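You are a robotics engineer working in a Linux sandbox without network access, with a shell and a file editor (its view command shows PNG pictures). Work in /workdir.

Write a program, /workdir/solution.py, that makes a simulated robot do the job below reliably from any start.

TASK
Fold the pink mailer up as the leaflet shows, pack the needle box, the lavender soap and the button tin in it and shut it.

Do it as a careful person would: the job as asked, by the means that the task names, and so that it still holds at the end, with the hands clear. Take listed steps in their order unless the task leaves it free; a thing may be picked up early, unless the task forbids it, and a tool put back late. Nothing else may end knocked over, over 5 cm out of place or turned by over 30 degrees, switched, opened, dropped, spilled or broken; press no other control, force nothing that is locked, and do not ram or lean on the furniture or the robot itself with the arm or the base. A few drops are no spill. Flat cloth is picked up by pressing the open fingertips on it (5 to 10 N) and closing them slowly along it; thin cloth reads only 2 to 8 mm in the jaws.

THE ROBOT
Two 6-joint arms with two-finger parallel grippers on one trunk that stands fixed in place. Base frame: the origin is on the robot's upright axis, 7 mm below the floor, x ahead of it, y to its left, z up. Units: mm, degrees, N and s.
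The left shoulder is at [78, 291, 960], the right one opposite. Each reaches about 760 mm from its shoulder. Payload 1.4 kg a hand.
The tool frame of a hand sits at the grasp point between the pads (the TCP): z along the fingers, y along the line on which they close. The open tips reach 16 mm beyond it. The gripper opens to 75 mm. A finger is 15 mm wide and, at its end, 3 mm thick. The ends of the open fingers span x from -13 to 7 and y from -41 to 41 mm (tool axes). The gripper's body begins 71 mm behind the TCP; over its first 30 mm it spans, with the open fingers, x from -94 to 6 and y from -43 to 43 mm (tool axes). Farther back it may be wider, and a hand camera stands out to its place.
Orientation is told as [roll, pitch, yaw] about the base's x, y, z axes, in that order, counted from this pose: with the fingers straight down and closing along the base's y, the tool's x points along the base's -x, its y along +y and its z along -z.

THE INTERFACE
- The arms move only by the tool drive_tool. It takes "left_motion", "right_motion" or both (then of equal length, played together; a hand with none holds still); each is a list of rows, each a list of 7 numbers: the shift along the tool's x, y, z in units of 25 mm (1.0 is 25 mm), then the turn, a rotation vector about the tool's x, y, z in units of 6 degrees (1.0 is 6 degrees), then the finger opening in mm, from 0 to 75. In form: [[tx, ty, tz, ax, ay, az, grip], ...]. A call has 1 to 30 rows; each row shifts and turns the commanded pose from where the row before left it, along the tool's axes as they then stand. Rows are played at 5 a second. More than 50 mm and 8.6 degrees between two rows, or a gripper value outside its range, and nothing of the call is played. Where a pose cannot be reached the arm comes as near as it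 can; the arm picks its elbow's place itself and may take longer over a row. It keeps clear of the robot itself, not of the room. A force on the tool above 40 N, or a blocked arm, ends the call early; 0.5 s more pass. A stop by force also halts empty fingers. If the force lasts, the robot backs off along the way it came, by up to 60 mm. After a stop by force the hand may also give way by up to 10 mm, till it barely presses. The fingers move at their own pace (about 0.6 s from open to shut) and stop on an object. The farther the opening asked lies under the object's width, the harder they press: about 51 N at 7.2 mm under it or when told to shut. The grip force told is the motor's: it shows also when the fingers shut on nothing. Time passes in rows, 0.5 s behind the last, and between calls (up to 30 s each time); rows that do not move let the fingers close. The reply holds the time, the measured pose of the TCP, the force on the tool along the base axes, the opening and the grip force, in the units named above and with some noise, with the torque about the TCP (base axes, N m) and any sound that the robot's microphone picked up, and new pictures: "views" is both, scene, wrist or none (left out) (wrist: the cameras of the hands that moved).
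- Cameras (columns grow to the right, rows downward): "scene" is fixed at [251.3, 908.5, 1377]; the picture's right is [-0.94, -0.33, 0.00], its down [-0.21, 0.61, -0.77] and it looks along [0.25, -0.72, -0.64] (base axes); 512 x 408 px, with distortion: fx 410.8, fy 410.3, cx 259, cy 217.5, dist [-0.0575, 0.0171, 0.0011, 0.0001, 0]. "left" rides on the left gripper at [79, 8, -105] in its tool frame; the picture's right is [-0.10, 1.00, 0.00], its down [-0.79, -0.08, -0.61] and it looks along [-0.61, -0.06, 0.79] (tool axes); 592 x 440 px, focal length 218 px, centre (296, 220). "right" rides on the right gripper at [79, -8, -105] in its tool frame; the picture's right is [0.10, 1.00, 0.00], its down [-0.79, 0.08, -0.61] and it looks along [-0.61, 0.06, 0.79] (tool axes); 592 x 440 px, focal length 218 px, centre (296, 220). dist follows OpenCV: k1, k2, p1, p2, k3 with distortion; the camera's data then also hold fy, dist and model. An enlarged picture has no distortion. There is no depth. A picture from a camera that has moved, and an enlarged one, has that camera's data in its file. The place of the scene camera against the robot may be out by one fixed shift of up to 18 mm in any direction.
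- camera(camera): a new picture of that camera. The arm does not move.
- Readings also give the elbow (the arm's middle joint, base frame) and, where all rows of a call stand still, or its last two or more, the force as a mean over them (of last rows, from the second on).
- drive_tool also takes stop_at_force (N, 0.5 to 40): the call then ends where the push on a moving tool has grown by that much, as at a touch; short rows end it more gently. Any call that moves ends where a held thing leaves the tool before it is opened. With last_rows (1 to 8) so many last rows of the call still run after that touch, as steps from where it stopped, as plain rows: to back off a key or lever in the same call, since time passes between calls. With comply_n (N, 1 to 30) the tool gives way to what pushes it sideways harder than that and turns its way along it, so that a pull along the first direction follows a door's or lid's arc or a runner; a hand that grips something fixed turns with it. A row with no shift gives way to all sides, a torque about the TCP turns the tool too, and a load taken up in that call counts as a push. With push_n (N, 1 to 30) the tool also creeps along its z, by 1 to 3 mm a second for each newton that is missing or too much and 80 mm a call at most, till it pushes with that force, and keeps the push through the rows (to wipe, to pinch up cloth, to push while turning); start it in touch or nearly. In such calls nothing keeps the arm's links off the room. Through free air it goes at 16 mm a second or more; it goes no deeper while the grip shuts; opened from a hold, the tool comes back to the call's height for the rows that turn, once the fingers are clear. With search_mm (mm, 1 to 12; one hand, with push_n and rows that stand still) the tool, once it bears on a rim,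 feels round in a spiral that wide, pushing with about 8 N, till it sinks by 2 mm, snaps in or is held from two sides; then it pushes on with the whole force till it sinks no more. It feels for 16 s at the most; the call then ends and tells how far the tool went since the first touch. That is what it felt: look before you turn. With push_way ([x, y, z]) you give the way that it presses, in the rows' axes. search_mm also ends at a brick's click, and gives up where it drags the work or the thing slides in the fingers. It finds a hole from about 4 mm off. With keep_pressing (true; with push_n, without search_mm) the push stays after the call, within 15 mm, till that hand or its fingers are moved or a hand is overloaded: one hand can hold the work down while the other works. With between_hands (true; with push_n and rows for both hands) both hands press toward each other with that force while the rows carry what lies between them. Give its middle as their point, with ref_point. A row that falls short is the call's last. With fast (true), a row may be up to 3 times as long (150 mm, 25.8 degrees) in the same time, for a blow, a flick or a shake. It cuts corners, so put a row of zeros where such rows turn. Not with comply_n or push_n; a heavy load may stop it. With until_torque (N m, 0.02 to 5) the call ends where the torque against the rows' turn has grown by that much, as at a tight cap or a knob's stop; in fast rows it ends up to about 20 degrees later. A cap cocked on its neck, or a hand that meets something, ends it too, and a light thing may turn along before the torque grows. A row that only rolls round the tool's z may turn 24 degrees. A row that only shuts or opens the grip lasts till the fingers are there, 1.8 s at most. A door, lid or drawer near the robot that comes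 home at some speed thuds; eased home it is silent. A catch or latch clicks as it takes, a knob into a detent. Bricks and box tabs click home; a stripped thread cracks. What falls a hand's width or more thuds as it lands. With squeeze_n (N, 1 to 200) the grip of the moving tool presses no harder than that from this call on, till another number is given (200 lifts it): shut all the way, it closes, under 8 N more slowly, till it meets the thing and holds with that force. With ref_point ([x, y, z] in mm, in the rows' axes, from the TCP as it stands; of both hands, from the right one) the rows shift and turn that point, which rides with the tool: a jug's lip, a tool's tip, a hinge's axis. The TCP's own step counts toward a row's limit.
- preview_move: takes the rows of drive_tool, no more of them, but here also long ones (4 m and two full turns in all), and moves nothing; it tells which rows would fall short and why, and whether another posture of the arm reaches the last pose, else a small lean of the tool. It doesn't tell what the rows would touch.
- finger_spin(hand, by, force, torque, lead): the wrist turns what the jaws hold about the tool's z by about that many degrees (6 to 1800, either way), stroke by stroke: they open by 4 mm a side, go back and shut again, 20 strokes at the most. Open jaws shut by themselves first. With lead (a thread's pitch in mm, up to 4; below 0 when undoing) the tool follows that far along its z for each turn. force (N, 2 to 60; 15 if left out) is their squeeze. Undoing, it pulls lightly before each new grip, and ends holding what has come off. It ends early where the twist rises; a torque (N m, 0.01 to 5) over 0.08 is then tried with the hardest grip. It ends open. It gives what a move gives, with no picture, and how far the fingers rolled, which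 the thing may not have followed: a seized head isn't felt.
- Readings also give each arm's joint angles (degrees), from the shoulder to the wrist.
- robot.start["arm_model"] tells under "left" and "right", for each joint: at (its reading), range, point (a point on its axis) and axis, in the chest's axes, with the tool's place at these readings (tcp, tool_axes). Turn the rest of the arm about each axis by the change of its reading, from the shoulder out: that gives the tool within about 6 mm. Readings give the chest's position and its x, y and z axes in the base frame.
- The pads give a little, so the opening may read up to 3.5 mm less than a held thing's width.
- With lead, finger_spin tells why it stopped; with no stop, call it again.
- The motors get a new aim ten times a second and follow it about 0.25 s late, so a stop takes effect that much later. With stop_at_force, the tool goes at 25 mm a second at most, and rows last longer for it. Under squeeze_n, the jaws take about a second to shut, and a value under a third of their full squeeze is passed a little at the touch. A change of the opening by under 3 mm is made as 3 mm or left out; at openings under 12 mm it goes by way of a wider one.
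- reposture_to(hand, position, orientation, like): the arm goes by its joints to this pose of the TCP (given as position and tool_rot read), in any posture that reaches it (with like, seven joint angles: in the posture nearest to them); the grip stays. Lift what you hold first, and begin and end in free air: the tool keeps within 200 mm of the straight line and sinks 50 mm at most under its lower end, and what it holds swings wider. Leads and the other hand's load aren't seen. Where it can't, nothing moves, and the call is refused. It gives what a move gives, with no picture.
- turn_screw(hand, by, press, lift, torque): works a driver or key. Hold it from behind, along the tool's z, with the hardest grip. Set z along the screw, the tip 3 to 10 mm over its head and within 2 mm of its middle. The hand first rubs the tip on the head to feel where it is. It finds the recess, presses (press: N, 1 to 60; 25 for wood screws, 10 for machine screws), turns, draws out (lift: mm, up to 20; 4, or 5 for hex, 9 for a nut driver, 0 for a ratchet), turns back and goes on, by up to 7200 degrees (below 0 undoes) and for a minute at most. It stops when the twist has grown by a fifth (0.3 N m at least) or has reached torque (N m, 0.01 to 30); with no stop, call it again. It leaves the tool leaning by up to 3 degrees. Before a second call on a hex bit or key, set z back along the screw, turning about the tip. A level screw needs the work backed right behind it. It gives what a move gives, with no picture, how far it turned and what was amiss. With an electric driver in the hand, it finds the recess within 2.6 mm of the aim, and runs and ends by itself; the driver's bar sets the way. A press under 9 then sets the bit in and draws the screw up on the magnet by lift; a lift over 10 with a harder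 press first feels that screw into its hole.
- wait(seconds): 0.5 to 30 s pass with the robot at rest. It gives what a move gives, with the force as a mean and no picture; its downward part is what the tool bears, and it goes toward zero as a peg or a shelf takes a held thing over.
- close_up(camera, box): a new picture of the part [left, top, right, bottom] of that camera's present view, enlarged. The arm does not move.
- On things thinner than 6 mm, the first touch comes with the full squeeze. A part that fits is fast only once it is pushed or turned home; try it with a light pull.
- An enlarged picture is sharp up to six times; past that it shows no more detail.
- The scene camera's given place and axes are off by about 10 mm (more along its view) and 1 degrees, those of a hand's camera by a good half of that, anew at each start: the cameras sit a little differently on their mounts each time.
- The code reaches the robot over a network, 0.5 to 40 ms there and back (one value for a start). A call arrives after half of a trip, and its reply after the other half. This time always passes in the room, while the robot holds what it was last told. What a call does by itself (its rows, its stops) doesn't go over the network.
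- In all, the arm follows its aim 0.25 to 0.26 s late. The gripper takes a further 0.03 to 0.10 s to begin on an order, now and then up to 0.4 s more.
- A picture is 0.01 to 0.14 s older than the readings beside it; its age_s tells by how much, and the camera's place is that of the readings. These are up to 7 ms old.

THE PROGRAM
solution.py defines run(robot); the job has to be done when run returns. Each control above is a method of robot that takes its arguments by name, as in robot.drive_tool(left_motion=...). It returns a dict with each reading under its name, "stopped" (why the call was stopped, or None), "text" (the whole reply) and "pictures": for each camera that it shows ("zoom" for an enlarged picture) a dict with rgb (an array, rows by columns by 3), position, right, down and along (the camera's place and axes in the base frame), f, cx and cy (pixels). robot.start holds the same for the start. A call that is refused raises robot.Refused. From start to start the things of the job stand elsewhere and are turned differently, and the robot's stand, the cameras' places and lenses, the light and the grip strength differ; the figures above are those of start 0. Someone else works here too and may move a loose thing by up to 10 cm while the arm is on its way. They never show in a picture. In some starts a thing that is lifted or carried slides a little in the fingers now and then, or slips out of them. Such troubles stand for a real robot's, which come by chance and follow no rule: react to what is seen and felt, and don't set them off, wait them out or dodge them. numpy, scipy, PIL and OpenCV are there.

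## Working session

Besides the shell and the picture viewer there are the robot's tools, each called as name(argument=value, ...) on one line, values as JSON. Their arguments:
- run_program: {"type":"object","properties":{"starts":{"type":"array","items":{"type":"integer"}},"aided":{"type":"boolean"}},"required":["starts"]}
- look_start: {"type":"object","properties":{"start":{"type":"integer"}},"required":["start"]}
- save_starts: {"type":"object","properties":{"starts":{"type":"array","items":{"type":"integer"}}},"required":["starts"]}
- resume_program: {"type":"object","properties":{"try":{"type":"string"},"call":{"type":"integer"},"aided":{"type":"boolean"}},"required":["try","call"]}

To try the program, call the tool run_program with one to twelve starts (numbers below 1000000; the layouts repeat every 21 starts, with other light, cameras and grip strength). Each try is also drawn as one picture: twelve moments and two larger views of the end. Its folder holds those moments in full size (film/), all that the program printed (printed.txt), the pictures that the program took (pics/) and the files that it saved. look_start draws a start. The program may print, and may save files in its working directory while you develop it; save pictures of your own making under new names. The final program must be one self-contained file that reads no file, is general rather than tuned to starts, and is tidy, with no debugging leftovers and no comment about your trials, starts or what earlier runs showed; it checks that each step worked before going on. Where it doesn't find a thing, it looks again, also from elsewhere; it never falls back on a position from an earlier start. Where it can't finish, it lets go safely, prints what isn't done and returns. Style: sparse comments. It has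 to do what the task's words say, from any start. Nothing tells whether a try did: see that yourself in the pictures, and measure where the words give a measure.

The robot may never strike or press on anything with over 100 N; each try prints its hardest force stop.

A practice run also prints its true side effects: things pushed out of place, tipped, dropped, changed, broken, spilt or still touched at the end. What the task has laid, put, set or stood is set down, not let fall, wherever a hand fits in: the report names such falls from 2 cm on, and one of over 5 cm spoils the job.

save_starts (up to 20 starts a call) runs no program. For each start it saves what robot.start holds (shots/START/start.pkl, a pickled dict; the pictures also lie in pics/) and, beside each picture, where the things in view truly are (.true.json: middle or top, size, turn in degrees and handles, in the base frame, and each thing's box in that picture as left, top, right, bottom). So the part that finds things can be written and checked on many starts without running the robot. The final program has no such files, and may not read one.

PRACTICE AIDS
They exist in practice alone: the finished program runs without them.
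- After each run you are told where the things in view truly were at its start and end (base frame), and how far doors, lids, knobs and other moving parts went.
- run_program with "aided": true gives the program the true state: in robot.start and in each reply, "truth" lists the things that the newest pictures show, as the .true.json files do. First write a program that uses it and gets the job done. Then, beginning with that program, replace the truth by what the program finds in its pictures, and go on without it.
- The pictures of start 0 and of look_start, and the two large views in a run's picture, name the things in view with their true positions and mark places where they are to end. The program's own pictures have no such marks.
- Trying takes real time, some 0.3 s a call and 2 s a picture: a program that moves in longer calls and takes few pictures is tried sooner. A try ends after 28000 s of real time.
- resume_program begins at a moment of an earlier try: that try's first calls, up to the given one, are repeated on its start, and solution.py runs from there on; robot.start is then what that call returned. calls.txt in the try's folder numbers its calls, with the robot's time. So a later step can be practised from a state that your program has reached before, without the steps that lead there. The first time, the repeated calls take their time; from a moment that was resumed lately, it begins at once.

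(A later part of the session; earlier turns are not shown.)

```bash
cd /workdir && python3 - <<'E'
p='src/55_strokes.py';s=open(p).read()
a=s.index('def carrying');b=s.index('def pins(')
s=s[:a]+'''def reaching(shape, place, yaw, grip, **more):
    """A stroke's point with the fingers pointing down and closing across a yaw."""
    return dict(at=place, options=pinching(heading(yaw + 90)), shape=shape, grip=grip, steady=900, step=14,
                wish=lambda tools: (angle_to(tools @ vec(sin(15), 0, cos(15)), -Z) / 18) ** 2, touch=['floor'], **more)


def carrying(shape, thing, yaw, foot, last_yaw):
    """A stroke that takes a thing by its sides, across a yaw, and sets it down turned to another."""
    _, width, height = thing.size
    return [reaching(shape, thing.top + (up - height) * Z, yaw, width + 20) for up in (60, 5)] + [
        reaching(shape, foot + 100 * Z, last_yaw, width, turned=turn(Z * (last_yaw - yaw))),
        reaching(shape, foot + 5 * Z, last_yaw, width + 8)]


def sliding(shape, thing, start):
    """A stroke that slides a thing over the mailer's floor, from where the open hand fits in to its slot."""
    (end, v), behind_it = thing.slot, np.sign(start) * (thing.size[1] / 2 + 4.5)
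    start -= 10 * np.sign(start)
    return [reaching(shape, shape.at(u - behind_it, v, w), shape.yaw + 90, 0)
            for u, w in ((start, 38), (start, 7), (end, 7), (end - 6 * np.sign(end), 7), (start, 100))]


def forking(shape, side):
    """A stroke in which one finger sweeps a wing round onto the lid, and the other then meets it from behind."""
    corner, axes = shape.on('lid', side * 87, 192)
    outward, normal = side * axes[:, 0], axes[:, 2]

    def point(out, ahead, grip, angle, **more):
        return dict(at=corner + out * outward + (ahead - grip / 2) * normal, grip=grip, options=pinching(normal),
                    shape=shape.folded({('wing', side): angle}), touch=[('wing', side), 'lid'], steady=60, step=10,
                    wish=lambda tools: (angle_to(tools[..., 2], -outward) / 30) ** 2, **more)

    return [point(55, -26, 0, 0), point(42, 18, 14, 40), point(20, 38, 52, 75), point(-12, 42, 54, 112),
            point(-34, 28, 38, 142), point(-38, 3, 0, 175, rows=12), point(-38, 30, 40, 140), point(32, 44, 54, 95)]


def tucking(shape, lid, tuck, gap=0, **more):
    """A stroke's point with one fingertip on the tuck flap and the other on the lid."""
    shape = shape.folded({'lid': lid, 'tuck': tuck})
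    near, far = (shape.on(panel, 0, v, -CARD / 2 - gap)[0] for panel, v in (('tuck', 282), ('lid', 239.4 - tuck / 3)))
    return dict(at=(near + far) / 2, grip=min(np.linalg.norm(far - near), 75), options=pinching(far - near),
                shape=shape, touch=['lid', 'tuck'], step=8, steady=30, **more)


'''+s[b:]
s=s.rstrip('\n')+'''


def wall_grips(shape, sides, force=18):
    """Holds that take a finished side by its ridge and press it down."""
    edges = [(('outer', s), (s * 152, v, 3.4), (s, 0)) for v in (-15, -28) for s in sides]
    return [dict(leading([shape], edge, ease=40)[1], at=rim(shape, edge)[0], first=rim(shape, edge)[0], grip=30,
                 push=-force * Z, touch=[name for name in NAMES if name[1:] == edge[0][1:] and name[0] != 'wing'])
            for edge in edges]


'''
open(p,'w').write(s)
p='src/70_job.py';s=open(p).read()
s=s.replace('''    def tow(self''','''    def pack(self, thing):
        mailer, u = self.mailer, np.clip(thing.slot[0], -24, 24)
        foot = mailer.at(u, thing.slot[1], CARD / 2)
        after = [] if thing.round else sliding(mailer, thing, u)
        arm, path = self.choose([carrying(mailer, thing, yaw, foot, mailer.yaw + flip + 90 * (not thing.round)) + after
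                                 for yaw in (range(0, 180, 30) if thing.round else [thing.yaw]) for flip in (0, 180)])
        self.approach(arm, path[0])
        self.note(arm, '.over')
        self.rig.move(arm, path[1])
        self.rig.settle(arm)
        self.rig.move(arm, dict(grip=0, rows=7), dict(path[0], grip=0), squeeze_n=12)
        self.note(arm, '.held')
        self.rig.move(arm, dict(at=vec(*path[0]['at'][:2], path[2]['at'][2])))
        self.approach(arm, dict(path[2], grip=0))
        self.note(arm, '.above')
        self.rig.move(arm, dict(path[3], at=path[3]['at'] + 22 * Z, grip=0))
        self.rig.settle(arm)
        self.rig.move(arm, dict(path[3], grip=0, step=6), dict(rows=2), dict(path[3], rows=4))
        self.note(arm, '.down')
        self.rig.move(arm, dict(at=path[3]['at'] + 32 * Z), *[dict(point, rows=4) for point in path[4:] or [dict(at=path[2]['at'])]])
        self.note(arm, '.out')

    def raise_lid(self):
        shapes = [self.mailer.folded({'lid': angle}) for angle in (*angles(self.mailer['lid'], 24), 24, 0)]
        strokes = [leading(shapes, (('wing', s), (s * 118, 205), (s * 0.6, 0.8))) for s in (-1, 1)]
        _, arm, path = self.prepare(strokes, wall_grips(self.mailer, (-1, 1)))
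        self.approach(arm, path[0])
        self.guide(arm, path[1:], squeeze_n=20)

    def fold_wing(self, side):
        _, arm, path = self.prepare([forking(self.mailer, side)], wall_grips(self.mailer, [-side]))
        self.approach(arm, path[0])
        self.guide(arm, path[1:], squeeze_n=15)

    def fold_tuck(self):
        shapes = [self.mailer.folded({'tuck': angle}) for angle in (*angles(self.mailer['tuck'], 112, 25), 112, 75)]
        strokes = [leading(shapes, ('tuck', (u, 290), (u / 60, 1))) for u in (-35, 35)]
        _, arm, path = self.prepare(strokes, wall_grips(self.mailer, (-1, 1)))
        self.approach(arm, path[0])
        self.guide(arm, path[1:], squeeze_n=50)

    def tuck_in(self):
        lid, tuck = self.mailer['lid'], self.mailer['tuck']
        first = tucking(self.mailer, lid, tuck, 8)
        folds = ((lid + 2, 90), (max(lid, 18), 116), (max(lid, 36), 120), (52, 120), (66, 116))
        arm, path = self.choose([[dict(first, at=first['at'] + 30 * Z), first,
                                  *[tucking(self.mailer, *fold, push=-4 * Z) for fold in folds]]])
        self.approach(arm, path[0])
        self.guide(arm, path[1:], squeeze_n=15)
        self.rig.move(arm, dict(grip=75, push=0 * Z, rows=4), dict(at=arm.aim[0] + 60 * Z))

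    def press_lid(self):
        shapes = [self.mailer.folded({'lid': angle, 'tuck': 180 - angle}) for angle in angles(self.mailer['lid'], 90)]
        arm, path = self.choose([[dict(point, wish=pins(point['shape'], [(0, 0)])[0]['wish'], steady=100)
                                  for point in poking(shapes, 'lid', (0, 220), 6)]])
        self.approach(arm, path[0])
        self.guide(arm, path[1:] + [dict(push=-10 * Z, rows=8)])
        self.rig.move(arm, dict(push=0 * Z, rows=3), path[0])

    def tow(self''')
open(p,'w').write(s)
E
cat > exp/e37.py <<'E'
def run(robot):
    rig,H,m=resume(robot,'068_start9/tray');S=rig.robot
    things=Thing('needle box',(85,45,16),(-55.5,5)),Thing('lavender soap',(75,50,17),(53,5)),Thing('button tin',(51,51,17),(-2.5,5))
    H.planner.boxes=[(vec(750,0,850),vec(90,250,130),np.eye(3))]
    for th,(c,yaw) in zip(things,(((332,-343,746),101),((268,-349,747),92),((457,-325,747),97))):
        th.top=vec(*c)+H.bias+Z*th.size[2]/2+np.cross(Z*np.radians(H.twist),vec(*c)-m.centre);th.yaw=yaw+H.twist
        H.pack(th)
        print([(k,m.local(vec(*S.T[k]['centre'])+H.bias),S.T[k]['yaw'],S.T[k]['tilt']) for k in (t.name for t in things) if k in S.T and S.T[k]['n']>=S.moved])
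    peek(H,'packed');keep(H,'packed')
E
cat > exp/e38.py <<'E'
def run(robot):
    rig,H,m=resume(robot,'068_start9/tray');S=rig.robot
    step(H,'raise_lid',dry={'lid':3})
    for s in(1,-1): step(H,'fold_wing',s,dry={('wing',s):93})
    step(H,'fold_tuck',dry={'tuck':68,'lid':10})
    step(H,'tuck_in',dry={'tuck':115,'lid':65})
    step(H,'press_lid')
E
sed -i 's/^        if not path:\n            raise Trouble(.the hands do not reach.)\n        if jostling/XX/' src/60_work.py
python3 - <<'E'
p='/workdir/src/60_work.py';s=open(p).read()
s=s.replace("""                           key=lambda plan: plan[0])
""","""                           key=lambda plan: plan[0])
        print('   plan []', round(min(_, 90)), (0, arm.side))  # DEBUG
""")
open(p,'w').write(s)
E
./build.sh exp/e38.py && python3 exp/dry.py;./build.sh exp/e37.py && python3 exp/dry.py
```

```text
   plan ['-', '-', '-', 14] 20 (1, 'right', True)
== 388 raise_lid 
   plan ['-', 42] 37 (0, 'right', False)
== 401 fold_wing1 
   plan [28, '-'] 50 (0, 'left', True)
== 418 fold_wing- 
   plan ['-', '-', '-', '-'] 90 ()
   plan [] 3 (0, 'right')
[]
   plan [] 3 (0, 'right')
[]
   plan [] 56 (0, 'right')
[]
== 427 packed 
== state packed call 427
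dry ok, sim time 89Traceback (most recent call last):
  File "/workdir/exp/dry.py", line 28, in <module>
    run(fake);print('dry ok, sim time',round(fake.t))
    ~~~^^^^^^
  File "<string>", line 1560, in run
  File "<string>", line 1550, in step
  File "<string>", line 1434, in fold_tuck
  File "<string>", line 1221, in prepare
  File "<string>", line 1216, in share
Trouble: the hands do not reach
```

```bash
cd /workdir && sed -i "s|/ 18) \*\* 2, touch=\['floor'\], \*\*more)|/ 18) ** 2,\n                touch=['floor', 'front', 'back'], **more)|" src/55_strokes.py && sed -i 's/(-2.5,5)/(-2.5,0)/' exp/e37.py exp/pk.py && ./build.sh exp/e37.py && python3 exp/dry.py
```

```text
   plan [] 3 (0, 'right')
[]
   plan [] 3 (0, 'right')
[]
   plan [] 19 (0, 'right')
[]
== 427 packed 
== state packed call 427
dry ok, sim time 89
```

resume_program(try="068_start9", call=370, aided=true)

```text
start 9: the program ran to its end; ended at 692 s after 65 calls; force stops 0; side effects: none; picture: runs/069_start9/film.png
truly, at the start (base frame, mm): pink mailer middle [438.0, -27.0, 732.0], turned -31.0 degrees; needle box middle [362.0, -337.0, 746.0], turned 101.0 degrees; pink mailer inside top [440.0, -24.0, 733.0], turned -31.0 degrees; lavender soap middle [268.0, -349.0, 747.0], turned 92.0 degrees; button tin middle [457.0, -325.0, 747.0], turned 97.0 degrees; narrow cream board middle [362.0, -337.0, 734.0], turned 97.0 degrees; pink mailer left front ear middle [287.0, -43.0, 732.0], turned to -0.0 degrees (shut 90.0, open 0.0); pink mailer left wall top middle [288.0, 64.0, 732.0], turned to 0.0 degrees (shut 90.0, open 0.0); pink mailer left outer wall middle [322.0, 43.0, 732.0], turned to -0.0 degrees (shut 90.0, open 0.0); pink mailer left inner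 wall middle [255.0, 84.0, 732.0], turned to 0.0 degrees (shut 90.0, open 0.0); pink mailer front wall middle [389.0, -107.0, 732.0], turned to 0.0 degrees (shut 90.0, open 0.0); pink mailer left back ear middle [383.0, 113.0, 732.0], turned to 0.0 degrees (shut 90.0, open 0.0); pink mailer right front ear middle [493.0, -168.0, 732.0], turned to -0.0 degrees (shut 90.0, open 0.0); pink mailer back wall middle [486.0, 52.0, 732.0], turned to -0.0 degrees (shut 90.0, open 0.0); pink mailer left lid wing middle [436.0, 189.0, 732.0], turned to 0.0 degrees (shut 90.0, open 0.0); pink mailer right outer wall middle [553.0, -98.0, 732.0], turned to -0.0 degrees (shut 90.0, open 0.0)
truly, at the end (base frame, mm): pink mailer middle [408.0, 59.0, 732.0], turned -94.0 degrees; needle box middle [409.0, 75.0, 741.0], turned 169.0 degrees; pink mailer inside top [412.0, 59.0, 733.0], turned -94.0 degrees; lavender soap middle [395.0, 13.0, 742.0], turned 168.0 degrees; button tin middle [397.0, 39.0, 759.0], turned 114.0 degrees; pink mailer right wall top middle [402.0, -36.0, 805.0], turned to 92.2 degrees (shut 90.0, open 0.0); pink mailer front wall middle [351.0, 63.0, 768.0], turned to 88.9 degrees (shut 90.0, open 0.0); pink mailer lid middle [502.0, 53.0, 846.0], turned to -40.6 degrees (shut 90.0, open 0.0); pink mailer back wall middle [465.0, 55.0, 768.0], turned to 89.4 degrees (shut 90.0, open 0.0); pink mailer right inner wall middle [402.0, -32.0, 769.0], turned to 87.2 degrees (shut 90.0, open 0.0); pink mailer right outer wall middle [402.0, -39.0, 769.0], turned to 89.6 degrees (shut 90.0, open 0.0); pink mailer right front ear middle [370.0, -34.0, 767.0], turned to 89.5 degrees (shut 90.0, open 0.0); pink mailer left wall top middle [415.0, 154.0, 805.0],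 turned to 89.2 degrees (shut 90.0, open 0.0); pink mailer left inner wall middle [414.0, 150.0, 769.0], turned to 90.2 degrees (shut 90.0, open 0.0); pink mailer right lid wing middle [494.0, -61.0, 846.0], turned to -0.4 degrees (shut 90.0, open 0.0); pink mailer left front ear middle [383.0, 156.0, 767.0], turned to 89.5 degrees (shut 90.0, open 0.0)
truly, parts that move: pink mailer left front ear turns from 90 (shut) to 0 (open) degrees: -0 at the start, -0 to 90.1 on the way, 89.5 at the end; pink mailer left wall top turns from 90 (shut) to 0 (open) degrees: 0 at the start, -0.5 to 90.4 on the way, 89.2 at the end; pink mailer left outer wall turns from 90 (shut) to 0 (open) degrees: -0 at the start, -0 to 90.4 on the way, 89.6 at the end; pink mailer left inner wall turns from 90 (shut) to 0 (open) degrees: 0 at the start, 0 to 118.8 on the way, 90.2 at the end; pink mailer front wall turns from 90 (shut) to 0 (open) degrees: 0 at the start, 0 to 92.4 on the way, 88.9 at the end; pink mailer left back ear turns from 90 (shut) to 0 (open) degrees: 0 at the start, 0 to 90.1 on the way, 89.5 at the end; pink mailer right front ear turns from 90 (shut) to 0 (open) degrees: -0 at the start, -0 to 90 on the way, 89.5 at the end; pink mailer back wall turns from 90 (shut) to 0 (open) degrees: -0 at the start, -0 to 91.3 on the way, 89.4 at the end
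   plan [] 3 (0, 'right')
373 .over r 391,9,66 e 1,2,-0 F 3,-4,0 w64.7 [400, 41, 732] y-101 fe-=90 o-=90 t-=89 fe+=90 be+=90 o+=90 t+=92 i+=87
378 .held r 388,13,67 e -2,6,1 F -0,0,-3 w44.2 back=89
382 .above r -24,5,101 e 0,0,-0 F -2,1,-3 w44.1 [408, 47, 732] y-94 front=89 lid=-40 be-=90 i-=90
388 .down r -22,3,6 e 2,-2,-0 F 2,-2,5 w53.0 
390 .out r 11,5,101 e -2,-0,1 F -6,3,0  [424, 64, 732] y-95 
[('needle box', array([-43.3,  14.9,   9. ]), 168.0, 0), ('button tin', array([344.8, 135.5,  15. ]), 97.0, 0)]
   plan [] 3 (0, 'right')
392 .over r 408,-56,66 e 0,-1,-1 F -1,3,-2 w69.5 
398 .held r 408,-49,68 e 0,6,2 F -0,-0,-3 w49.7 
402 .above r 25,5,99 e 1,-0,-2 F -2,0,-3 w49.7 
408 .down r 20,5,8 e -4,0,2 F -1,-1,7 w57.9 [414, 59, 732] y-94 
410 .out r -16,5,98 e -1,0,-2 F 8,-2,-1  [413, 57, 732] y-94 
[('needle box', array([-35.3,   6.5,   9. ]), 168.0, 0), ('lavender soap', array([28.7,  4.4, 10. ]), 168.0, 0), ('button tin', array([344.8, 135.5,  15. ]), 97.0, 0)]
   plan [] 19 (0, 'right')
413 .over r 347,126,66 e -2,0,-1 F 2,-5,1 w70.9 
419 .held r 349,129,67 e 0,3,1 F -0,-0,-3 w49.8 
424 .above r -4,-1,104 e -1,-1,2 F 8,-4,-1 w49.8 
430 .down r -5,0,19 e -2,0,12 F -0,0,10 w58.8 [408, 59, 732] y-94 
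432 .out r -5,1,103 e -2,1,2 F 0,-1,-2 w58.8 
[('needle box', array([-35.1,   1.4,   9. ]), 169.0, 0), ('lavender soap', array([28.4,  1.2, 10. ]), 168.0, 0), ('button tin', array([ 2.6, -2.5, 27. ]), 114.0, 2)]
== 435 packed 
== state packed call 435
```

```bash
cd /workdir
python3 - <<'E'
p='src/55_strokes.py';s=open(p).read()
a=s.index('def reaching');b=s.index('def forking(')
s=s[:a]+'''def carrying(shape, thing, yaw, foot, last_yaw, tilt=0 * Z):
    """A stroke that takes a thing by its sides, across a yaw, and sets it down turned and perhaps on an edge."""
    def point(place, across, up, grip, **more):
        return dict(at=place, options=pinching(across), shape=shape, grip=grip, steady=900, step=14,
                    wish=lambda tools: (angle_to(tools @ vec(sin(15), 0, cos(15)), -up) / 18) ** 2,
                    touch=['floor', 'front', 'back'], **more)

    _, width, height = thing.size
    across, change = heading(yaw + 90), turn(tilt) @ turn(Z * (last_yaw - yaw))
    foot, up = foot + width / 2 * sin(np.linalg.norm(tilt)) * Z, change @ Z
    return [*[point(thing.top + (lift - height) * Z, across, Z, width + 20) for lift in (60, 6)],
            point(foot + 105 * up, change @ across, up, width, turned=change),
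            point(foot + 6 * up, change @ across, up, width + 7)]


'''+s[b:]
open(p,'w').write(s)
p='src/70_job.py';s=open(p).read()
a=s.index('    def pack');b=s.index('    def raise_lid')
s=s[:a]+'''    def pack(self, thing):
        mailer = self.mailer
        foot, tilt = mailer.at(*thing.slot, CARD / 2), mailer.way(0, -thing.slot[0] / 3)
        arm, path = self.choose([carrying(mailer, thing, yaw, foot, mailer.yaw + flip + 90 * (not thing.round), tilt)
                                 for yaw in (range(0, 180, 30) if thing.round else [thing.yaw]) for flip in (0, 180)])
        over, grasp, above, down = path
        self.approach(arm, over)
        self.rig.move(arm, grasp)
        self.rig.settle(arm)
        self.rig.move(arm, dict(grip=0, rows=7), dict(over, grip=0), squeeze_n=12)
        self.note(arm, '.held')
        arm.load = thing.size[0] / 2 + 8
        self.approach(arm, dict(above, grip=0))
        arm.load = 0
        self.note(arm, '.above')
        self.rig.move(arm, dict(down, at=0.75 * down['at'] + 0.25 * above['at'], grip=0))
        self.rig.settle(arm)
        self.rig.move(arm, dict(down, grip=0, step=6), dict(rows=2), dict(down, rows=4))
        self.note(arm, '.down')
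        self.rig.move(arm, dict(at=above['at'], step=14))
        self.note(arm, '.out')

'''+s[b:]
open(p,'w').write(s)
p='src/20_arm.py';s=open(p).read()
s=s.replace("self.grip, self.spot, self.unsure = self.width, 0 * Z, False","self.grip, self.spot, self.load, self.unsure = self.width, 0 * Z, 0, False")
open(p,'w').write(s)
p='src/45_plan.py';s=open(p).read()
s=s.replace("""            gaps = np.minimum(gaps, box_distance(points, *box))
""","""            gaps = np.minimum(gaps, box_distance(points, *box))
        gaps[..., 0] -= arm.load
""")
open(p,'w').write(s)
E
./build.sh exp/e37.py && python3 exp/dry.py
```

```text
   plan [] 2 (0, 'right')
[]
   plan [] 2 (0, 'right')
[]
   plan [] 16 (0, 'right')
[]
== 424 packed 
== state packed call 424
dry ok, sim time 82
```

resume_program(try="068_start9", call=370, aided=true)

```text
start 9: the program ran to its end; ended at 689 s after 63 calls; force stops 0; side effects: swap tin was dropped, not set down; button tin was let fall 18 cm into its place; picture: runs/070_start9/film.png
truly, at the start (base frame, mm): pink mailer middle [438.0, -27.0, 732.0], turned -31.0 degrees; needle box middle [362.0, -337.0, 746.0], turned 101.0 degrees; pink mailer inside top [440.0, -24.0, 733.0], turned -31.0 degrees; lavender soap middle [268.0, -349.0, 747.0], turned 92.0 degrees; button tin middle [457.0, -325.0, 747.0], turned 97.0 degrees; narrow cream board middle [362.0, -337.0, 734.0], turned 97.0 degrees; pink mailer left front ear middle [287.0, -43.0, 732.0], turned to -0.0 degrees (shut 90.0, open 0.0); pink mailer left wall top middle [288.0, 64.0, 732.0], turned to 0.0 degrees (shut 90.0, open 0.0); pink mailer left outer wall middle [322.0, 43.0, 732.0], turned to -0.0 degrees (shut 90.0, open 0.0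); pink mailer left inner wall middle [255.0, 84.0, 732.0], turned to 0.0 degrees (shut 90.0, open 0.0); pink mailer front wall middle [389.0, -107.0, 732.0], turned to 0.0 degrees (shut 90.0, open 0.0); pink mailer left back ear middle [383.0, 113.0, 732.0], turned to 0.0 degrees (shut 90.0, open 0.0); pink mailer right front ear middle [493.0, -168.0, 732.0], turned to -0.0 degrees (shut 90.0, open 0.0); pink mailer back wall middle [486.0, 52.0, 732.0], turned to -0.0 degrees (shut 90.0, open 0.0); pink mailer left lid wing middle [436.0, 189.0, 732.0], turned to 0.0 degrees (shut 90.0, open 0.0); pink mailer right outer wall middle [553.0, -98.0, 732.0], turned to -0.0 degrees (shut 90.0, open 0.0)
truly, at the end (base frame, mm): pink mailer middle [399.0, 41.0, 732.0], turned -101.0 degrees; needle box middle [414.0, 93.0, 741.0], turned 169.0 degrees; pink mailer inside top [403.0, 41.0, 733.0], turned -101.0 degrees; lavender soap middle [393.0, -11.0, 742.0], turned 169.0 degrees; button tin middle [487.0, -141.0, 739.0], turned 162.0 degrees; pink mailer lid middle [491.0, 23.0, 847.0], turned to -39.8 degrees (shut 90.0, open 0.0); pink mailer back wall middle [455.0, 30.0, 768.0], turned to 89.2 degrees (shut 90.0, open 0.0); pink mailer front wall middle [343.0, 53.0, 768.0], turned to 89.3 degrees (shut 90.0, open 0.0); pink mailer right wall top middle [380.0, -52.0, 805.0], turned to 92.3 degrees (shut 90.0, open 0.0); pink mailer left wall top middle [418.0, 135.0, 805.0], turned to 89.3 degrees (shut 90.0, open 0.0); pink mailer right inner wall middle [381.0, -48.0, 769.0], turned to 87.1 degrees (shut 90.0, open 0.0); pink mailer left inner wall middle [417.0, 131.0, 769.0], turned to 90.1 degrees (shut 90.0, open 0.0); pink mailer left outer wall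 middle [419.0, 138.0, 769.0], turned to 89.6 degrees (shut 90.0, open 0.0); pink mailer left front ear middle [387.0, 141.0, 767.0], turned to 89.5 degrees (shut 90.0, open 0.0); pink mailer right lid wing middle [468.0, -89.0, 846.0], turned to -0.6 degrees (shut 90.0, open 0.0); pink mailer left lid wing middle [513.0, 135.0, 846.0], turned to 1.2 degrees (shut 90.0, open 0.0)
truly, parts that move: pink mailer left front ear turns from 90 (shut) to 0 (open) degrees: -0 at the start, -0 to 89.5 on the way, 89.5 at the end; pink mailer left wall top turns from 90 (shut) to 0 (open) degrees: 0 at the start, 0 to 89.3 on the way, 89.3 at the end; pink mailer left outer wall turns from 90 (shut) to 0 (open) degrees: -0 at the start, -0 to 89.6 on the way, 89.6 at the end; pink mailer left inner wall turns from 90 (shut) to 0 (open) degrees: 0 at the start, 0 to 90.1 on the way, 90.1 at the end; pink mailer front wall turns from 90 (shut) to 0 (open) degrees: 0 at the start, 0 to 89.3 on the way, 89.3 at the end; pink mailer left back ear turns from 90 (shut) to 0 (open) degrees: 0 at the start, 0 to 89.5 on the way, 89.5 at the end; pink mailer right front ear turns from 90 (shut) to 0 (open) degrees: -0 at the start, -0 to 89.5 on the way, 89.5 at the end; pink mailer back wall turns from 90 (shut) to 0 (open) degrees: -0 at the start, -0 to 89.2 on the way, 89.2 at the end
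   plan [] 2 (0, 'right')
378 .held r 389,13,67 e -1,6,1 F 1,1,-3 w44.2 [400, 41, 732] y-101 front=89 back=89 lid=-39 fe-=90 o-=90 t-=89 o+=90 t+=92 i+=87
382 .above r -23,5,108 e -1,-0,0 F 0,-0,-3 w44.2 i-=90
387 .down r -55,7,16 e -2,2,1 F 6,-2,1 w52.3 [401, 41, 732] y-101 
389 .out r -22,3,107 e -0,-2,-1 F -3,2,-2 w52.3 
[('needle box', array([-53.3,   4.5,   9. ]), 169.0, 0), ('lavender soap', array([409.4, -43.7,  15. ]), 92.0, 0), ('button tin', array([344.8, 135.5,  15. ]), 97.0, 0)]
   plan [] 2 (0, 'right')
397 .held r 407,-48,68 e -1,7,1 F 0,0,-3 w49.8 
401 .above r 24,4,108 e 2,-1,-1 F -8,3,0 w49.8 fe+=90
407 .down r 52,4,15 e 1,-1,0 F 1,-1,4 w56.8 
409 .out r 17,9,108 e -4,4,-1 F 9,-2,-1 w56.8 
[('needle box', array([-53.3,   4.5,   9. ]), 169.0, 0), ('lavender soap', array([52.8,  6.7, 10. ]), 169.0, 0), ('button tin', array([344.8, 135.5,  15. ]), 97.0, 0)]
   plan [] 16 (0, 'right')
417 .held r 349,129,66 e 0,3,-1 F -0,0,-3 w49.5 
   ## 48 heard: thud
   ## STOP 48 stopped in row 11 (right hand): the held thing left the tool; the commanded pose is now the measured one
422 .above r -0,-2,108 e 1,-2,1 F -7,4,1  [400, 41, 732] y-101 be-=90
428 .down r -0,-0,3 e 2,-0,-5 F -1,-0,1 w58.4 [399, 41, 732] y-102 
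430 .out r -3,4,108 e -2,4,1 F -1,-1,-1 w58.4 [399, 41, 732] y-101 
[('needle box', array([-53.8,   2.3,   9. ]), 169.0, 0), ('lavender soap', array([52.3,  4.5, 10. ]), 169.0, 0), ('button tin', array([158.6, 124.6,   7. ]), 162.0, 180)]
== 433 packed 
== state packed call 433
```

```bash
cd /workdir && cat > /tmp/t.py <<'E'
exec(open('/workdir/exp/feas.py').read())
TRAY={'front':89,'back':89,'lid':-38,**{(k,s):90 for s in(-1,1) for k in('front ear','back ear','outer','top','inner')}}
P=(400,35,-100)
F={**TRAY,'lid':3}
cost_of('fold_wing',P,F,1,why=True,verbose=True)
F[('wing',1)]=93
cost_of('fold_wing',P,F,-1,why=True,verbose=True)
F[('wing',-1)]=93
cost_of('fold_tuck',P,F,why=True,verbose=True)
options_of('fold_tuck',P,F,k=1)
E
OMP_NUM_THREADS=1 python3 /tmp/t.py
```

```text
   0 left [99, 99, 99, 99, 99, 99, 99, 99] [99, 99, 99, 99, 99, 99, 99, 99]
   0 right [1, 2, 2, 3, 4, 19, 20, 25] [1, 1, 1, 1, 0, 8, 0, 1]
   plan ['-', 25] 33 (0, 'right', True)
      [-95.  -15.   53.6] z [ 0.   0.4 -0.9] x [-0.  -0.9 -0.4] [-28.  22. 121.  13.   8. -17.] 30
      [142.   81.6 136.4] z [-1.   0.  -0.1] x [ 0.1  0.  -1. ] [  1.  33. 129. -48.  78. -26.] 0
      [129.   44.6 135.1] z [-1.   0.  -0.1] x [ 0.1  0.  -1. ] [  4.  30. 138. -60.  75. -21.] 14
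      [107.   43.6 135. ] z [-1.   0.  -0.1] x [ 0.1  0.  -1. ] [  8.  32. 138. -64.  71. -17.] 52
      [ 75.   40.6 134.9] z [-1.   0.  -0.1] x [ 0.1  0.  -1. ] [ 13.  34. 136. -67.  66. -13.] 54
      [ 53.   46.6 135.1] z [-1.   0.  -0.1] x [ 0.1  0.  -1. ] [ 16.  35. 132. -66.  63. -12.] 38
      [ 49.   52.6 135.3] z [-1.  0. -0.] x [ 0.  0. -1.] [ 16.  43. 130. -83.  64.  -2.] 0
      [ 49.   45.6 135.1] z [-1.   0.  -0.1] x [ 0.1  0.  -1. ] [ 17.  36. 132. -66.  63. -12.] 40
      [119.   38.6 134.9] z [-1.   0.  -0.1] x [ 0.1  0.  -1. ] [  6.  31. 139. -63.  73. -18.] 54
   0 left [2, 3, 5, 6, 7, 19, 20, 21] [2, 1, 1, 1, 1, 3, 1, 1]
   0 right [99, 99, 99, 99, 99, 99, 99, 99] [99, 99, 99, 99, 99, 99, 99, 99]
   plan [21, '-'] 31 (0, 'left', True)
      [ 95.  -15.   53.6] z [-0.   0.8 -0.6] x [-0.  -0.6 -0.8] [ 53.  24. 128.  -1. -43.  52.] 30
      [-142.    81.6  136.4] z [ 0.9  0.  -0.5] x [ 0.5 -0.   0.9] [  5.  65.  54.  82. -57. -62.] 0
      [-129.    44.6  135.1] z [ 0.9  0.  -0.5] x [ 0.5 -0.   0.9] [  4.  55.  75.  72. -58. -63.] 14
      [-107.    43.6  135. ] z [ 0.9  0.  -0.5] x [ 0.5 -0.   0.9] [  1.  53.  79.  65. -59. -68.] 52
      [-75.   40.6 134.9] z [ 0.9  0.  -0.5] x [ 0.5 -0.   0.9] [ -3.  49.  86.  56. -60. -76.] 54
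      [-53.   46.6 135.1] z [ 0.9  0.  -0.5] x [ 0.5 -0.   0.9] [ -6.  48.  87.  50. -60. -82.] 38
      [-49.   52.6 135.3] z [ 0.9  0.  -0.5] x [ 0.5 -0.   0.9] [ -7.  49.  85.  50. -60. -83.] 0
      [-49.   45.6 135.1] z [ 0.9  0.  -0.5] x [ 0.5 -0.   0.9] [ -6.  48.  87.  49. -60. -83.] 40
      [-119.    38.6  134.9] z [ 0.9  0.  -0.5] x [ 0.5 -0.   0.9] [  3.  53.  79.  68. -58. -65.] 54
   0 left [1, 1, 1, 2, 2, 2, 99, 99, 99, 99, 99, 99] [1, 0, 0, 0, 0, 0, 51, 99, 99, 0, 0, 0]
   0 right [8, 18, 27, 37, 46, 55, 99, 99, 99, 99, 99, 99] [8, 9, 9, 9, 2, 1, 99, 99, 99, 2, 2, 3]
   1 left [6, 14, 27, 36, 46, 55, 99, 99, 99, 99, 99, 99] [6, 10, 10, 10, 5, 1, 99, 99, 99, 1, 1, 1]
   1 right [0, 0, 0, 1, 1, 1, 99, 99, 99, 99, 99, 99] [0, 0, 0, 0, 0, 0, 84, 99, 99, 0, 0, 0]
   plan ['-', '-', '-', '-'] 90 ()
......xxx0000000xxxxxxxxxxx.................xxxxxxxxx.xxxxxxxxxxxx......
.......xx1100000#.xxxxxxxx..................xxxxxxxx...xxxxxxxx.........
.......xx1100000#.xxxxxxxx..................xxxxxxxx...xxxxxxxx.........
......xxx11000006##.....xx...................xxx.....xxxxxxxxxx.........
......xxx11000000000.........................xx....xxxxxxxxxxxx.........
......xxx110000000000x............................xxxxxx0000115#........
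#........................#xx..............xx.###....................x...
.............................................####.......................
.............................................####.......................
.......xxxx000000000xxx..........................xxxxxx00000117#........
.........xx000000000xxxx.........................xxxxxx000025###........
....xxxxxxxx00000000xxxx.........................xx.xxxx00000000xxx.....
```

```bash
cd /workdir && sed -n '410,424p' runs/070_start9/calls.txt | cut -c1-250; ls runs/070_start9/pics/*.png | tail -9; python3 mont.py v/a.png 3 1 $(ls runs/070_start9/pics/*.png | tail -15 | sed -n '1p;9p;12p')
```

```text
410 663.8 s drive_tool
411 664.5 s drive_tool
412 665.9 s drive_tool
413 666.6 s drive_tool
414 667.4 s drive_tool
415 668.1 s drive_tool
416 672.2 s drive_tool
417 672.2 s camera
418 675.8 s drive_tool
419 678.1 s drive_tool
420 678.8 s drive_tool
421 679.5 s drive_tool
422 679.5 s camera
423 681.3 s drive_tool
424 682.0 s drive_tool
runs/070_start9/pics/461_right.png
runs/070_start9/pics/463_right.png
runs/070_start9/pics/472_right.png
runs/070_start9/pics/477_right.png
runs/070_start9/pics/483_right.png
runs/070_start9/pics/485_right.png
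runs/070_start9/pics/486_scene.png
runs/070_start9/pics/487_left.png
runs/070_start9/pics/488_right.png
```

View /workdir/v/a.png

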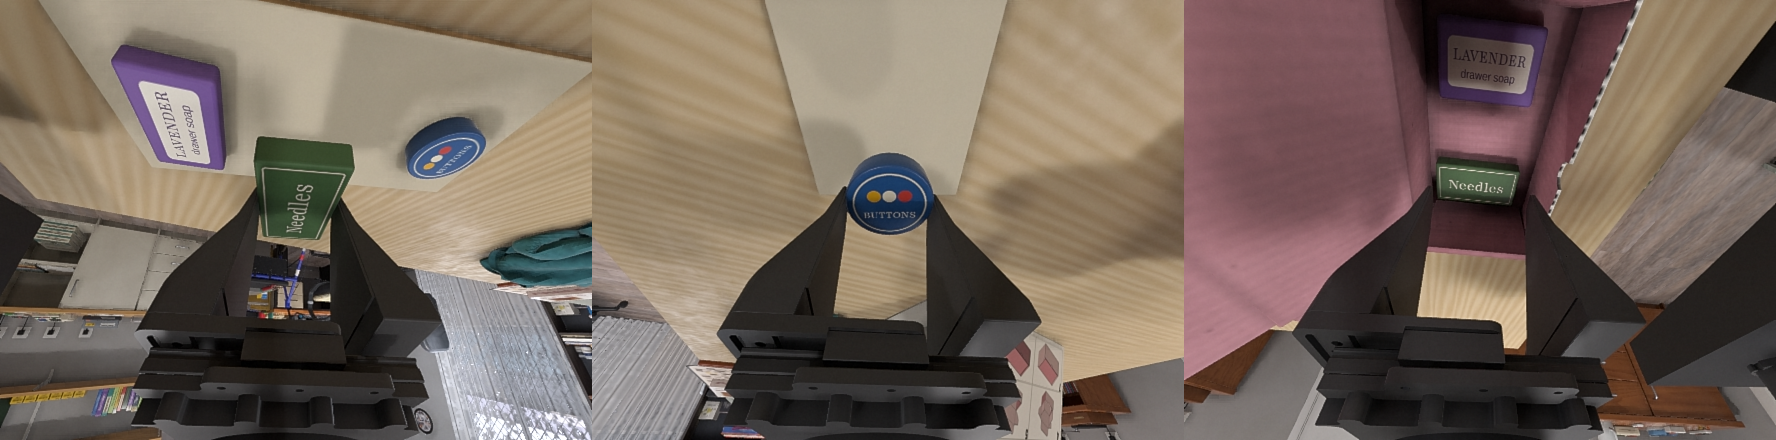

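```bash
cd /workdir
python3 - <<'E'
p='src/45_plan.py';s=open(p).read()
a=s.index("        stops, trail = [ends[0]], self.connect");b=s.index("def span(")
s=s[:a]+'''        stops, trail = [ends[0]], self.connect(arm.side, ends, free)
        while trail:
            reached = max(i for i, stop in enumerate(trail) if i == 0 or free(stops[-1], stop))
            stops, trail = stops + [trail[reached]], trail[reached + 1:]
        postures = np.vstack([np.linspace(a, b, int(span(a, b) / 6.5) + 2)[1:] for a, b in zip(stops, stops[1:])])
        tips, tools, _ = chain(arm.side, postures)
        return [dict(at=at, axes=axes, step=np.clip(at[2] - self.table, 6, 22 if arm.load else 45), push=0 * Z,
                     grip=grip) for at, axes in zip(tips, tools)]

    def connect(self, side, ends, free):
        """Grow a tree of free moves from each end till they meet; returns the postures after the first."""
        trees = [[[end]] for end in ends]
        for growth in range(60):
            tips = [np.array([branch[-1] for branch in tree]) for tree in trees]
            gaps = span(tips[0][:, None], tips[1])
            lengths = gaps + span(tips[0], ends[0])[:, None] + span(tips[1], ends[1])
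            order = np.argsort(lengths if growth < 2 else gaps * self.chance.uniform(0.4, 1, gaps.shape), axis=None)
            for first in range(0, min(len(order), 60 if growth < 2 else 6), 6):
                near, far = np.unravel_index(order[first:first + 6], gaps.shape)
                for i in np.nonzero(free(tips[0][near], tips[1][far]))[0]:
                    return trees[0][near[i]][1:] + trees[1][far[i]][::-1]
            for tree, nodes in zip(trees, tips):
                parents, grown = self.sprouts(nodes, ends) if growth else sidesteps(side, nodes[0])
                tree += [tree[parents[i]] + [grown[i]] for i in np.nonzero(free(nodes[parents], grown))[0][:10]]
        raise Trouble('a hand finds no free way')

    def sprouts(self, nodes, ends):
        lures = ends.mean(0) + [0, -15, 0, 0, 0, 0] + self.chance.normal(0, [25, 20, 25, 35, 35, 45], (25, 6))
        lures = np.clip(lures, np.maximum(JOINT_LOW + 6, [-180, -180, 35, -180, -180, -180]), JOINT_HIGH - 6)
        parents = span(lures[:, None], nodes).argmin(1)
        share = self.chance.uniform(4, 22, 25) / span(lures, nodes[parents])
        return parents, nodes[parents] + (lures - nodes[parents]) * np.minimum(share, 1)[:, None]


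def sidesteps(side, q):
    """A posture, and those with the hand drawn back, raised or shifted from it without being turned."""
    tip, axes, _ = chain(side, q)
    shifts = [0 * Z, -50 * axes[:, 2], -100 * axes[:, 2], 45 * Z, 100 * Z,
              *[90 * heading(angle) + 20 * Z for angle in range(90, 271, 45)]]
    postures, slack = solve(side, tip + np.array(shifts), np.tile(axes, (len(shifts), 1, 1)))
    postures = postures[slack >= min(slack[0], 5)]
    return np.zeros(len(postures), int), postures


'''+s[b:]
open(p,'w').write(s)
p='src/70_job.py';s=open(p).read()
a=s.index("    def fold_tuck");b=s.index("    def tuck_in")
s=s[:a]+'''    def fold_tuck(self):
        folds = [*np.linspace((self.mailer['lid'], self.mailer['tuck']), (-22, 112), 5), (-22, 112), (8, 72)]
        shapes = [self.mailer.folded(dict(lid=lid, tuck=tuck)) for lid, tuck in folds]
        strokes = [leading(shapes, ('tuck', (u, 290), (u / 60, 1))) for u in (-35, 35)]
        _, arm, path = self.prepare(strokes, wall_grips(self.mailer, (-1, 1)))
        self.approach(arm, path[0])
        self.guide(arm, path[1:], squeeze_n=50)

    def fold_tuck2(self):
        folds = [*np.linspace((self.mailer['lid'], self.mailer['tuck']), (-15, 115), 6), (-15, 115), (24, 85), (3, 75)]
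        shapes = [self.mailer.folded(dict(lid=lid, tuck=tuck)) for lid, tuck in folds]
        strokes = [leading(shapes, ('tuck', (s * 64, 286), (s, 0.5))) for s in (-1, 1)]
        _, arm, path = self.prepare(strokes, wall_grips(self.mailer, (-1, 1)))
        self.approach(arm, path[0])
        self.guide(arm, path[1:], squeeze_n=50)

'''+s[b:]
s=s.replace("dict(over, grip=0), squeeze_n=12)","dict(over, grip=0), squeeze_n=20)")
open(p,'w').write(s)
E
cat >> exp/feas.py <<'E'
TRAY={'front':89,'back':89,'lid':-38,**{(k,s):90 for s in(-1,1) for k in('front ear','back ear','outer','top','inner')}}
_ch=Hands.choose
def _choose(H,strokes):
    arm,path=_ch(H,strokes);raise Done((0,arm,path,None))
Hands.choose=_choose;Hands.park=lambda H,a:None
E
./build.sh exp/e37.py && python3 exp/dry.py | tail -1
cat > /tmp/t.py <<'E'
exec(open('/workdir/exp/feas.py').read())
K=dict(xs=(380,420),ys=(0,80,200),yaws=(-60,-75,-90,-105,-120))
fmap('fold_tuck2',TRAY,**K)
fmap('raise_lid',TRAY,**K)
F={**TRAY,'lid':3}
fmap('fold_wing',F,1,**K)
F[('wing',1)]=93
fmap('fold_wing',F,-1,**K)
fmap('fold_wing',{**F,'tuck':70},-1,**K)
F[('wing',-1)]=93
fmap('fold_tuck',F,**K)
fmap('tuck_in',{**F,'tuck':68,'lid':5},**K)
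E
OMP_NUM_THREADS=1 OPENBLAS_NUM_THREADS=1 python3 /tmp/t.py
```

```text
dry ok, sim time 89
fold_tuck2 () columns yaw (-60, -75, -90, -105, -120) blocks x (380, 420)
y   0   -   -   -   -   -  |  -   -   -   -   - 
y  80   -   -   -   -   -  |  -   -   -   -   - 
y 200   -   -   -   -   -  |  -   -  81r  -   - 
raise_lid () columns yaw (-60, -75, -90, -105, -120) blocks x (380, 420)
y   0   9l 25l  -  24r  8r |  9l 27l  -  26r  8r
y  80  13l  -  47r 16r 12r | 16l  -   -  19r  7r
y 200   -   -   -  13r 11r |  -   -  42r 18r  7r
fold_wing (1,) columns yaw (-60, -75, -90, -105, -120) blocks x (380, 420)
y   0   -   -  31r 55r 78r |  -  60r 19r 30r 53r
y  80   -   -   -  51r 54r |  -   -  25r 24r 53r
y 200   -   -   -  31r 34r |  -  32r 14r 12r 23r
fold_wing (-1,) columns yaw (-60, -75, -90, -105, -120) blocks x (380, 420)
y   0  88l 56l 46l  -   -  | 64l 39l 28l 66l  - 
y  80  69l 36l 23l  -   -  | 58l 39l 25l 83l  - 
y 200  25l 26l 45l  -   -  | 26l 27l 60l  -   - 
fold_wing (-1,) columns yaw (-60, -75, -90, -105, -120) blocks x (380, 420)
y   0   -  74l 52l  -   -  |  -  55l 45l  -   - 
y  80   -  53l 47l  -   -  | 65l 46l 41l  -   - 
y 200  32l 33l 66l  -   -  | 33l 34l 79l  -   - 
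fold_tuck () columns yaw (-60, -75, -90, -105, -120) blocks x (380, 420)
y   0   -   -   -   -   -  |  -   -   -   -   - 
y  80   -   -   -   -   -  |  -   -  33r  -   - 
y 200   -   -   -   -   -  |  -   -   -   -   - 
tuck_in () columns yaw (-60, -75, -90, -105, -120) blocks x (380, 420)
y   0   -   -   -   -   -  |  -   -   -   -   - 
y  80   -   -   -   -   -  |  -   -   -   -   - 
y 200   -   -   -   -   -  |  -   -   -   -   - 
```

resume_program(try="068_start9", call=370, aided=true)

```text
start 9: the program ran to its end; ended at 691 s after 59 calls; force stops 0; side effects: none; picture: runs/071_start9/film.png
truly, at the start (base frame, mm): pink mailer middle [438.0, -27.0, 732.0], turned -31.0 degrees; needle box middle [362.0, -337.0, 746.0], turned 101.0 degrees; pink mailer inside top [440.0, -24.0, 733.0], turned -31.0 degrees; lavender soap middle [268.0, -349.0, 747.0], turned 92.0 degrees; button tin middle [457.0, -325.0, 747.0], turned 97.0 degrees; narrow cream board middle [362.0, -337.0, 734.0], turned 97.0 degrees; pink mailer left front ear middle [287.0, -43.0, 732.0], turned to -0.0 degrees (shut 90.0, open 0.0); pink mailer left wall top middle [288.0, 64.0, 732.0], turned to 0.0 degrees (shut 90.0, open 0.0); pink mailer left outer wall middle [322.0, 43.0, 732.0], turned to -0.0 degrees (shut 90.0, open 0.0); pink mailer left inner wall middle [255.0, 84.0, 732.0], turned to 0.0 degrees (shut 90.0, open 0.0); pink mailer front wall middle [389.0, -107.0, 732.0], turned to 0.0 degrees (shut 90.0, open 0.0); pink mailer left back ear middle [383.0, 113.0, 732.0], turned to 0.0 degrees (shut 90.0, open 0.0); pink mailer right front ear middle [493.0, -168.0, 732.0], turned to -0.0 degrees (shut 90.0, open 0.0); pink mailer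 back wall middle [486.0, 52.0, 732.0], turned to -0.0 degrees (shut 90.0, open 0.0); pink mailer left lid wing middle [436.0, 189.0, 732.0], turned to 0.0 degrees (shut 90.0, open 0.0); pink mailer right outer wall middle [553.0, -98.0, 732.0], turned to -0.0 degrees (shut 90.0, open 0.0)
truly, at the end (base frame, mm): pink mailer middle [399.0, 41.0, 732.0], turned -101.0 degrees; needle box middle [415.0, 91.0, 741.0], turned 168.0 degrees; pink mailer inside top [403.0, 40.0, 733.0], turned -101.0 degrees; lavender soap middle [394.0, -11.0, 742.0], turned 169.0 degrees; button tin middle [397.0, 35.0, 750.0], turned 175.0 degrees; pink mailer lid middle [490.0, 23.0, 847.0], turned to -39.3 degrees (shut 90.0, open 0.0); pink mailer back wall middle [455.0, 30.0, 768.0], turned to 89.2 degrees (shut 90.0, open 0.0); pink mailer front wall middle [343.0, 53.0, 768.0], turned to 89.1 degrees (shut 90.0, open 0.0); pink mailer right wall top middle [380.0, -52.0, 805.0], turned to 92.3 degrees (shut 90.0, open 0.0); pink mailer left wall top middle [418.0, 135.0, 805.0], turned to 89.3 degrees (shut 90.0, open 0.0); pink mailer right inner wall middle [381.0, -48.0, 769.0], turned to 87.1 degrees (shut 90.0, open 0.0); pink mailer left inner wall middle [417.0, 131.0, 769.0], turned to 90.1 degrees (shut 90.0, open 0.0); pink mailer left outer wall middle [419.0, 138.0, 769.0], turned to 89.6 degrees (shut 90.0, open 0.0); pink mailer left front ear middle [387.0, 141.0, 767.0], turned to 89.5 degrees (shut 90.0, open 0.0); pink mailer right lid wing middle [467.0, -89.0, 847.0], turned to 0.9 degrees (shut 90.0, open 0.0); pink mailer left lid wing middle [512.0, 135.0, 847.0], turned to 1.2 degrees (shut 90.0, open 0.0)
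truly, parts that move: pink mailer left front ear turns from 90 (shut) to 0 (open) degrees: -0 at the start, -0 to 89.5 on the way, 89.5 at the end; pink mailer left wall top turns from 90 (shut) to 0 (open) degrees: 0 at the start, 0 to 89.3 on the way, 89.3 at the end; pink mailer left outer wall turns from 90 (shut) to 0 (open) degrees: -0 at the start, -0 to 89.6 on the way, 89.6 at the end; pink mailer left inner wall turns from 90 (shut) to 0 (open) degrees: 0 at the start, 0 to 90.1 on the way, 90.1 at the end; pink mailer front wall turns from 90 (shut) to 0 (open) degrees: 0 at the start, 0 to 89.3 on the way, 89.1 at the end; pink mailer left back ear turns from 90 (shut) to 0 (open) degrees: 0 at the start, 0 to 0 on the way, 0 at the end; pink mailer right front ear turns from 90 (shut) to 0 (open) degrees: -0 at the start, -0 to 89.5 on the way, 89.5 at the end; pink mailer back wall turns from 90 (shut) to 0 (open) degrees: -0 at the start, -0 to 89.2 on the way, 89.2 at the end
   plan [] 2 (0, 'right')
376 .held r 389,12,67 e -1,6,1 F -1,-0,-3 w43.7 [400, 41, 732] y-101 front=89 back=89 lid=-39 fe-=90 o-=90 t-=89 o+=90 t+=92 i+=87
380 .above r -22,6,108 e -0,1,-0 F 0,0,-3 w43.7 i-=90
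386 .down r -55,6,16 e -1,1,1 F 5,-2,2 w51.7 [401, 41, 732] y-101 
388 .out r -21,3,106 e 1,-2,-2 F -4,1,-1 w51.7 
[('needle box', array([-52.3,   4.7,   9. ]), 168.0, 0), ('lavender soap', array([409.4, -43.7,  15. ]), 92.0, 0), ('button tin', array([344.8, 135.5,  15. ]), 97.0, 0)]
   plan [] 2 (0, 'right')
395 .held r 406,-49,68 e -2,6,1 F -1,0,-2 w49.7 
399 .above r 22,3,109 e 1,-2,-0 F -9,4,-1 w49.7 fe+=90
405 .down r 52,3,15 e 1,-2,0 F -0,-1,2 w56.6 
407 .out r 17,7,108 e -4,2,-1 F 8,-3,0 w56.6 
[('needle box', array([-52.3,   4.7,   9. ]), 168.0, 0), ('lavender soap', array([51.8,  6.5, 10. ]), 169.0, 0), ('button tin', array([344.8, 135.5,  15. ]), 97.0, 0)]
   plan [] 16 (0, 'right')
414 .held r 347,130,67 e -1,4,0 F 0,-0,-3 w49.4 
418 .above r -1,0,106 e 0,0,-1 F -1,1,-2 w49.4 
424 .down r 3,-3,3 e 5,-3,-5 F 3,-1,3 w58.2 [399, 41, 732] y-101 
426 .out r -3,3,108 e -2,3,1 F 0,-0,-2 w58.4 
[('needle box', array([-52.1,   3.7,   9. ]), 168.0, 0), ('lavender soap', array([52.1,  5.5, 10. ]), 169.0, 0), ('button tin', array([ 6.5, -1.6, 18. ]), 175.0, 23)]
== 429 packed 
== state packed call 429
```

```bash
cd /workdir
cat > /tmp/t.py <<'E'
exec(open('/workdir/exp/feas.py').read())
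K=dict(xs=(400,470),ys=(0,150,300),yaws=(30,0,-30,-60,-90,-120,-150,-180,150))
fmap('fold_tuck2',TRAY,**K)
F={**TRAY,'lid':3}
F[('wing',1)]=93
F[('wing',-1)]=93
fmap('fold_tuck',F,**K)
fmap('tuck_in',{**F,'tuck':68,'lid':5},**K)
fmap('tuck_in',{**F,'tuck':75,'lid':30},**K)
E
time OMP_NUM_THREADS=1 OPENBLAS_NUM_THREADS=1 python3 /tmp/t.py
```

```text
fold_tuck2 () columns yaw (30, 0, -30, -60, -90, -120, -150, -180, 150) blocks x (400, 470)
y   0   -   -   -   -   -   -   -   -   -  |  -   -   -   -   -   -   -   -   - 
y 150   -   -   -   -   -   -   -   -   -  |  -   -   -   -   -   -   -   -   - 
y 300   -   -   -   -   -   -   -   -   -  |  -   -   -   -   -  24r  -   -   - 
fold_tuck () columns yaw (30, 0, -30, -60, -90, -120, -150, -180, 150) blocks x (400, 470)
y   0   -   -   -   -   -   -   -   -   -  |  -   -  75l  -   -   -  74r  -   - 
y 150   -   -   -   -  34r  -   -   -   -  |  -   -   -   -   -   -   -   -   - 
y 300   -   -   -   -   -   -   -   -   -  |  -   -   -   -   -   -   -   -   - 
tuck_in () columns yaw (30, 0, -30, -60, -90, -120, -150, -180, 150) blocks x (400, 470)
y   0   -   -   -   -   -   -   -   -   -  |  -   -   -   -   -   -   -   -   - 
y 150   -   -   -   -   -   -   -   -   -  |  -   -   -   -   -   -   -   -   - 
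y 300   -   -   -   -   -   -   -   -   -  |  -   -   -   -   -   -   -   -   - 
tuck_in () columns yaw (30, 0, -30, -60, -90, -120, -150, -180, 150) blocks x (400, 470)
y   0  67r 67r 67l 67l 67r 67r 67r 67l 67l | 67r 67r 67l 67l 68l 67r 67r 67l 67l
y 150  67l 67l 67l 67l 68l 67r 67l 67l 67l | 68l 67l 67l 67l 69r 68r 67l 67l 67l
y 300  67l 67l 67l 67l 76r 67l 67l 67l 67l | 67l 67l 67l 68l  -  68l 67l 67l 67l
real	0m6.464s
user	0m11.127s
sys	0m0.358s
```

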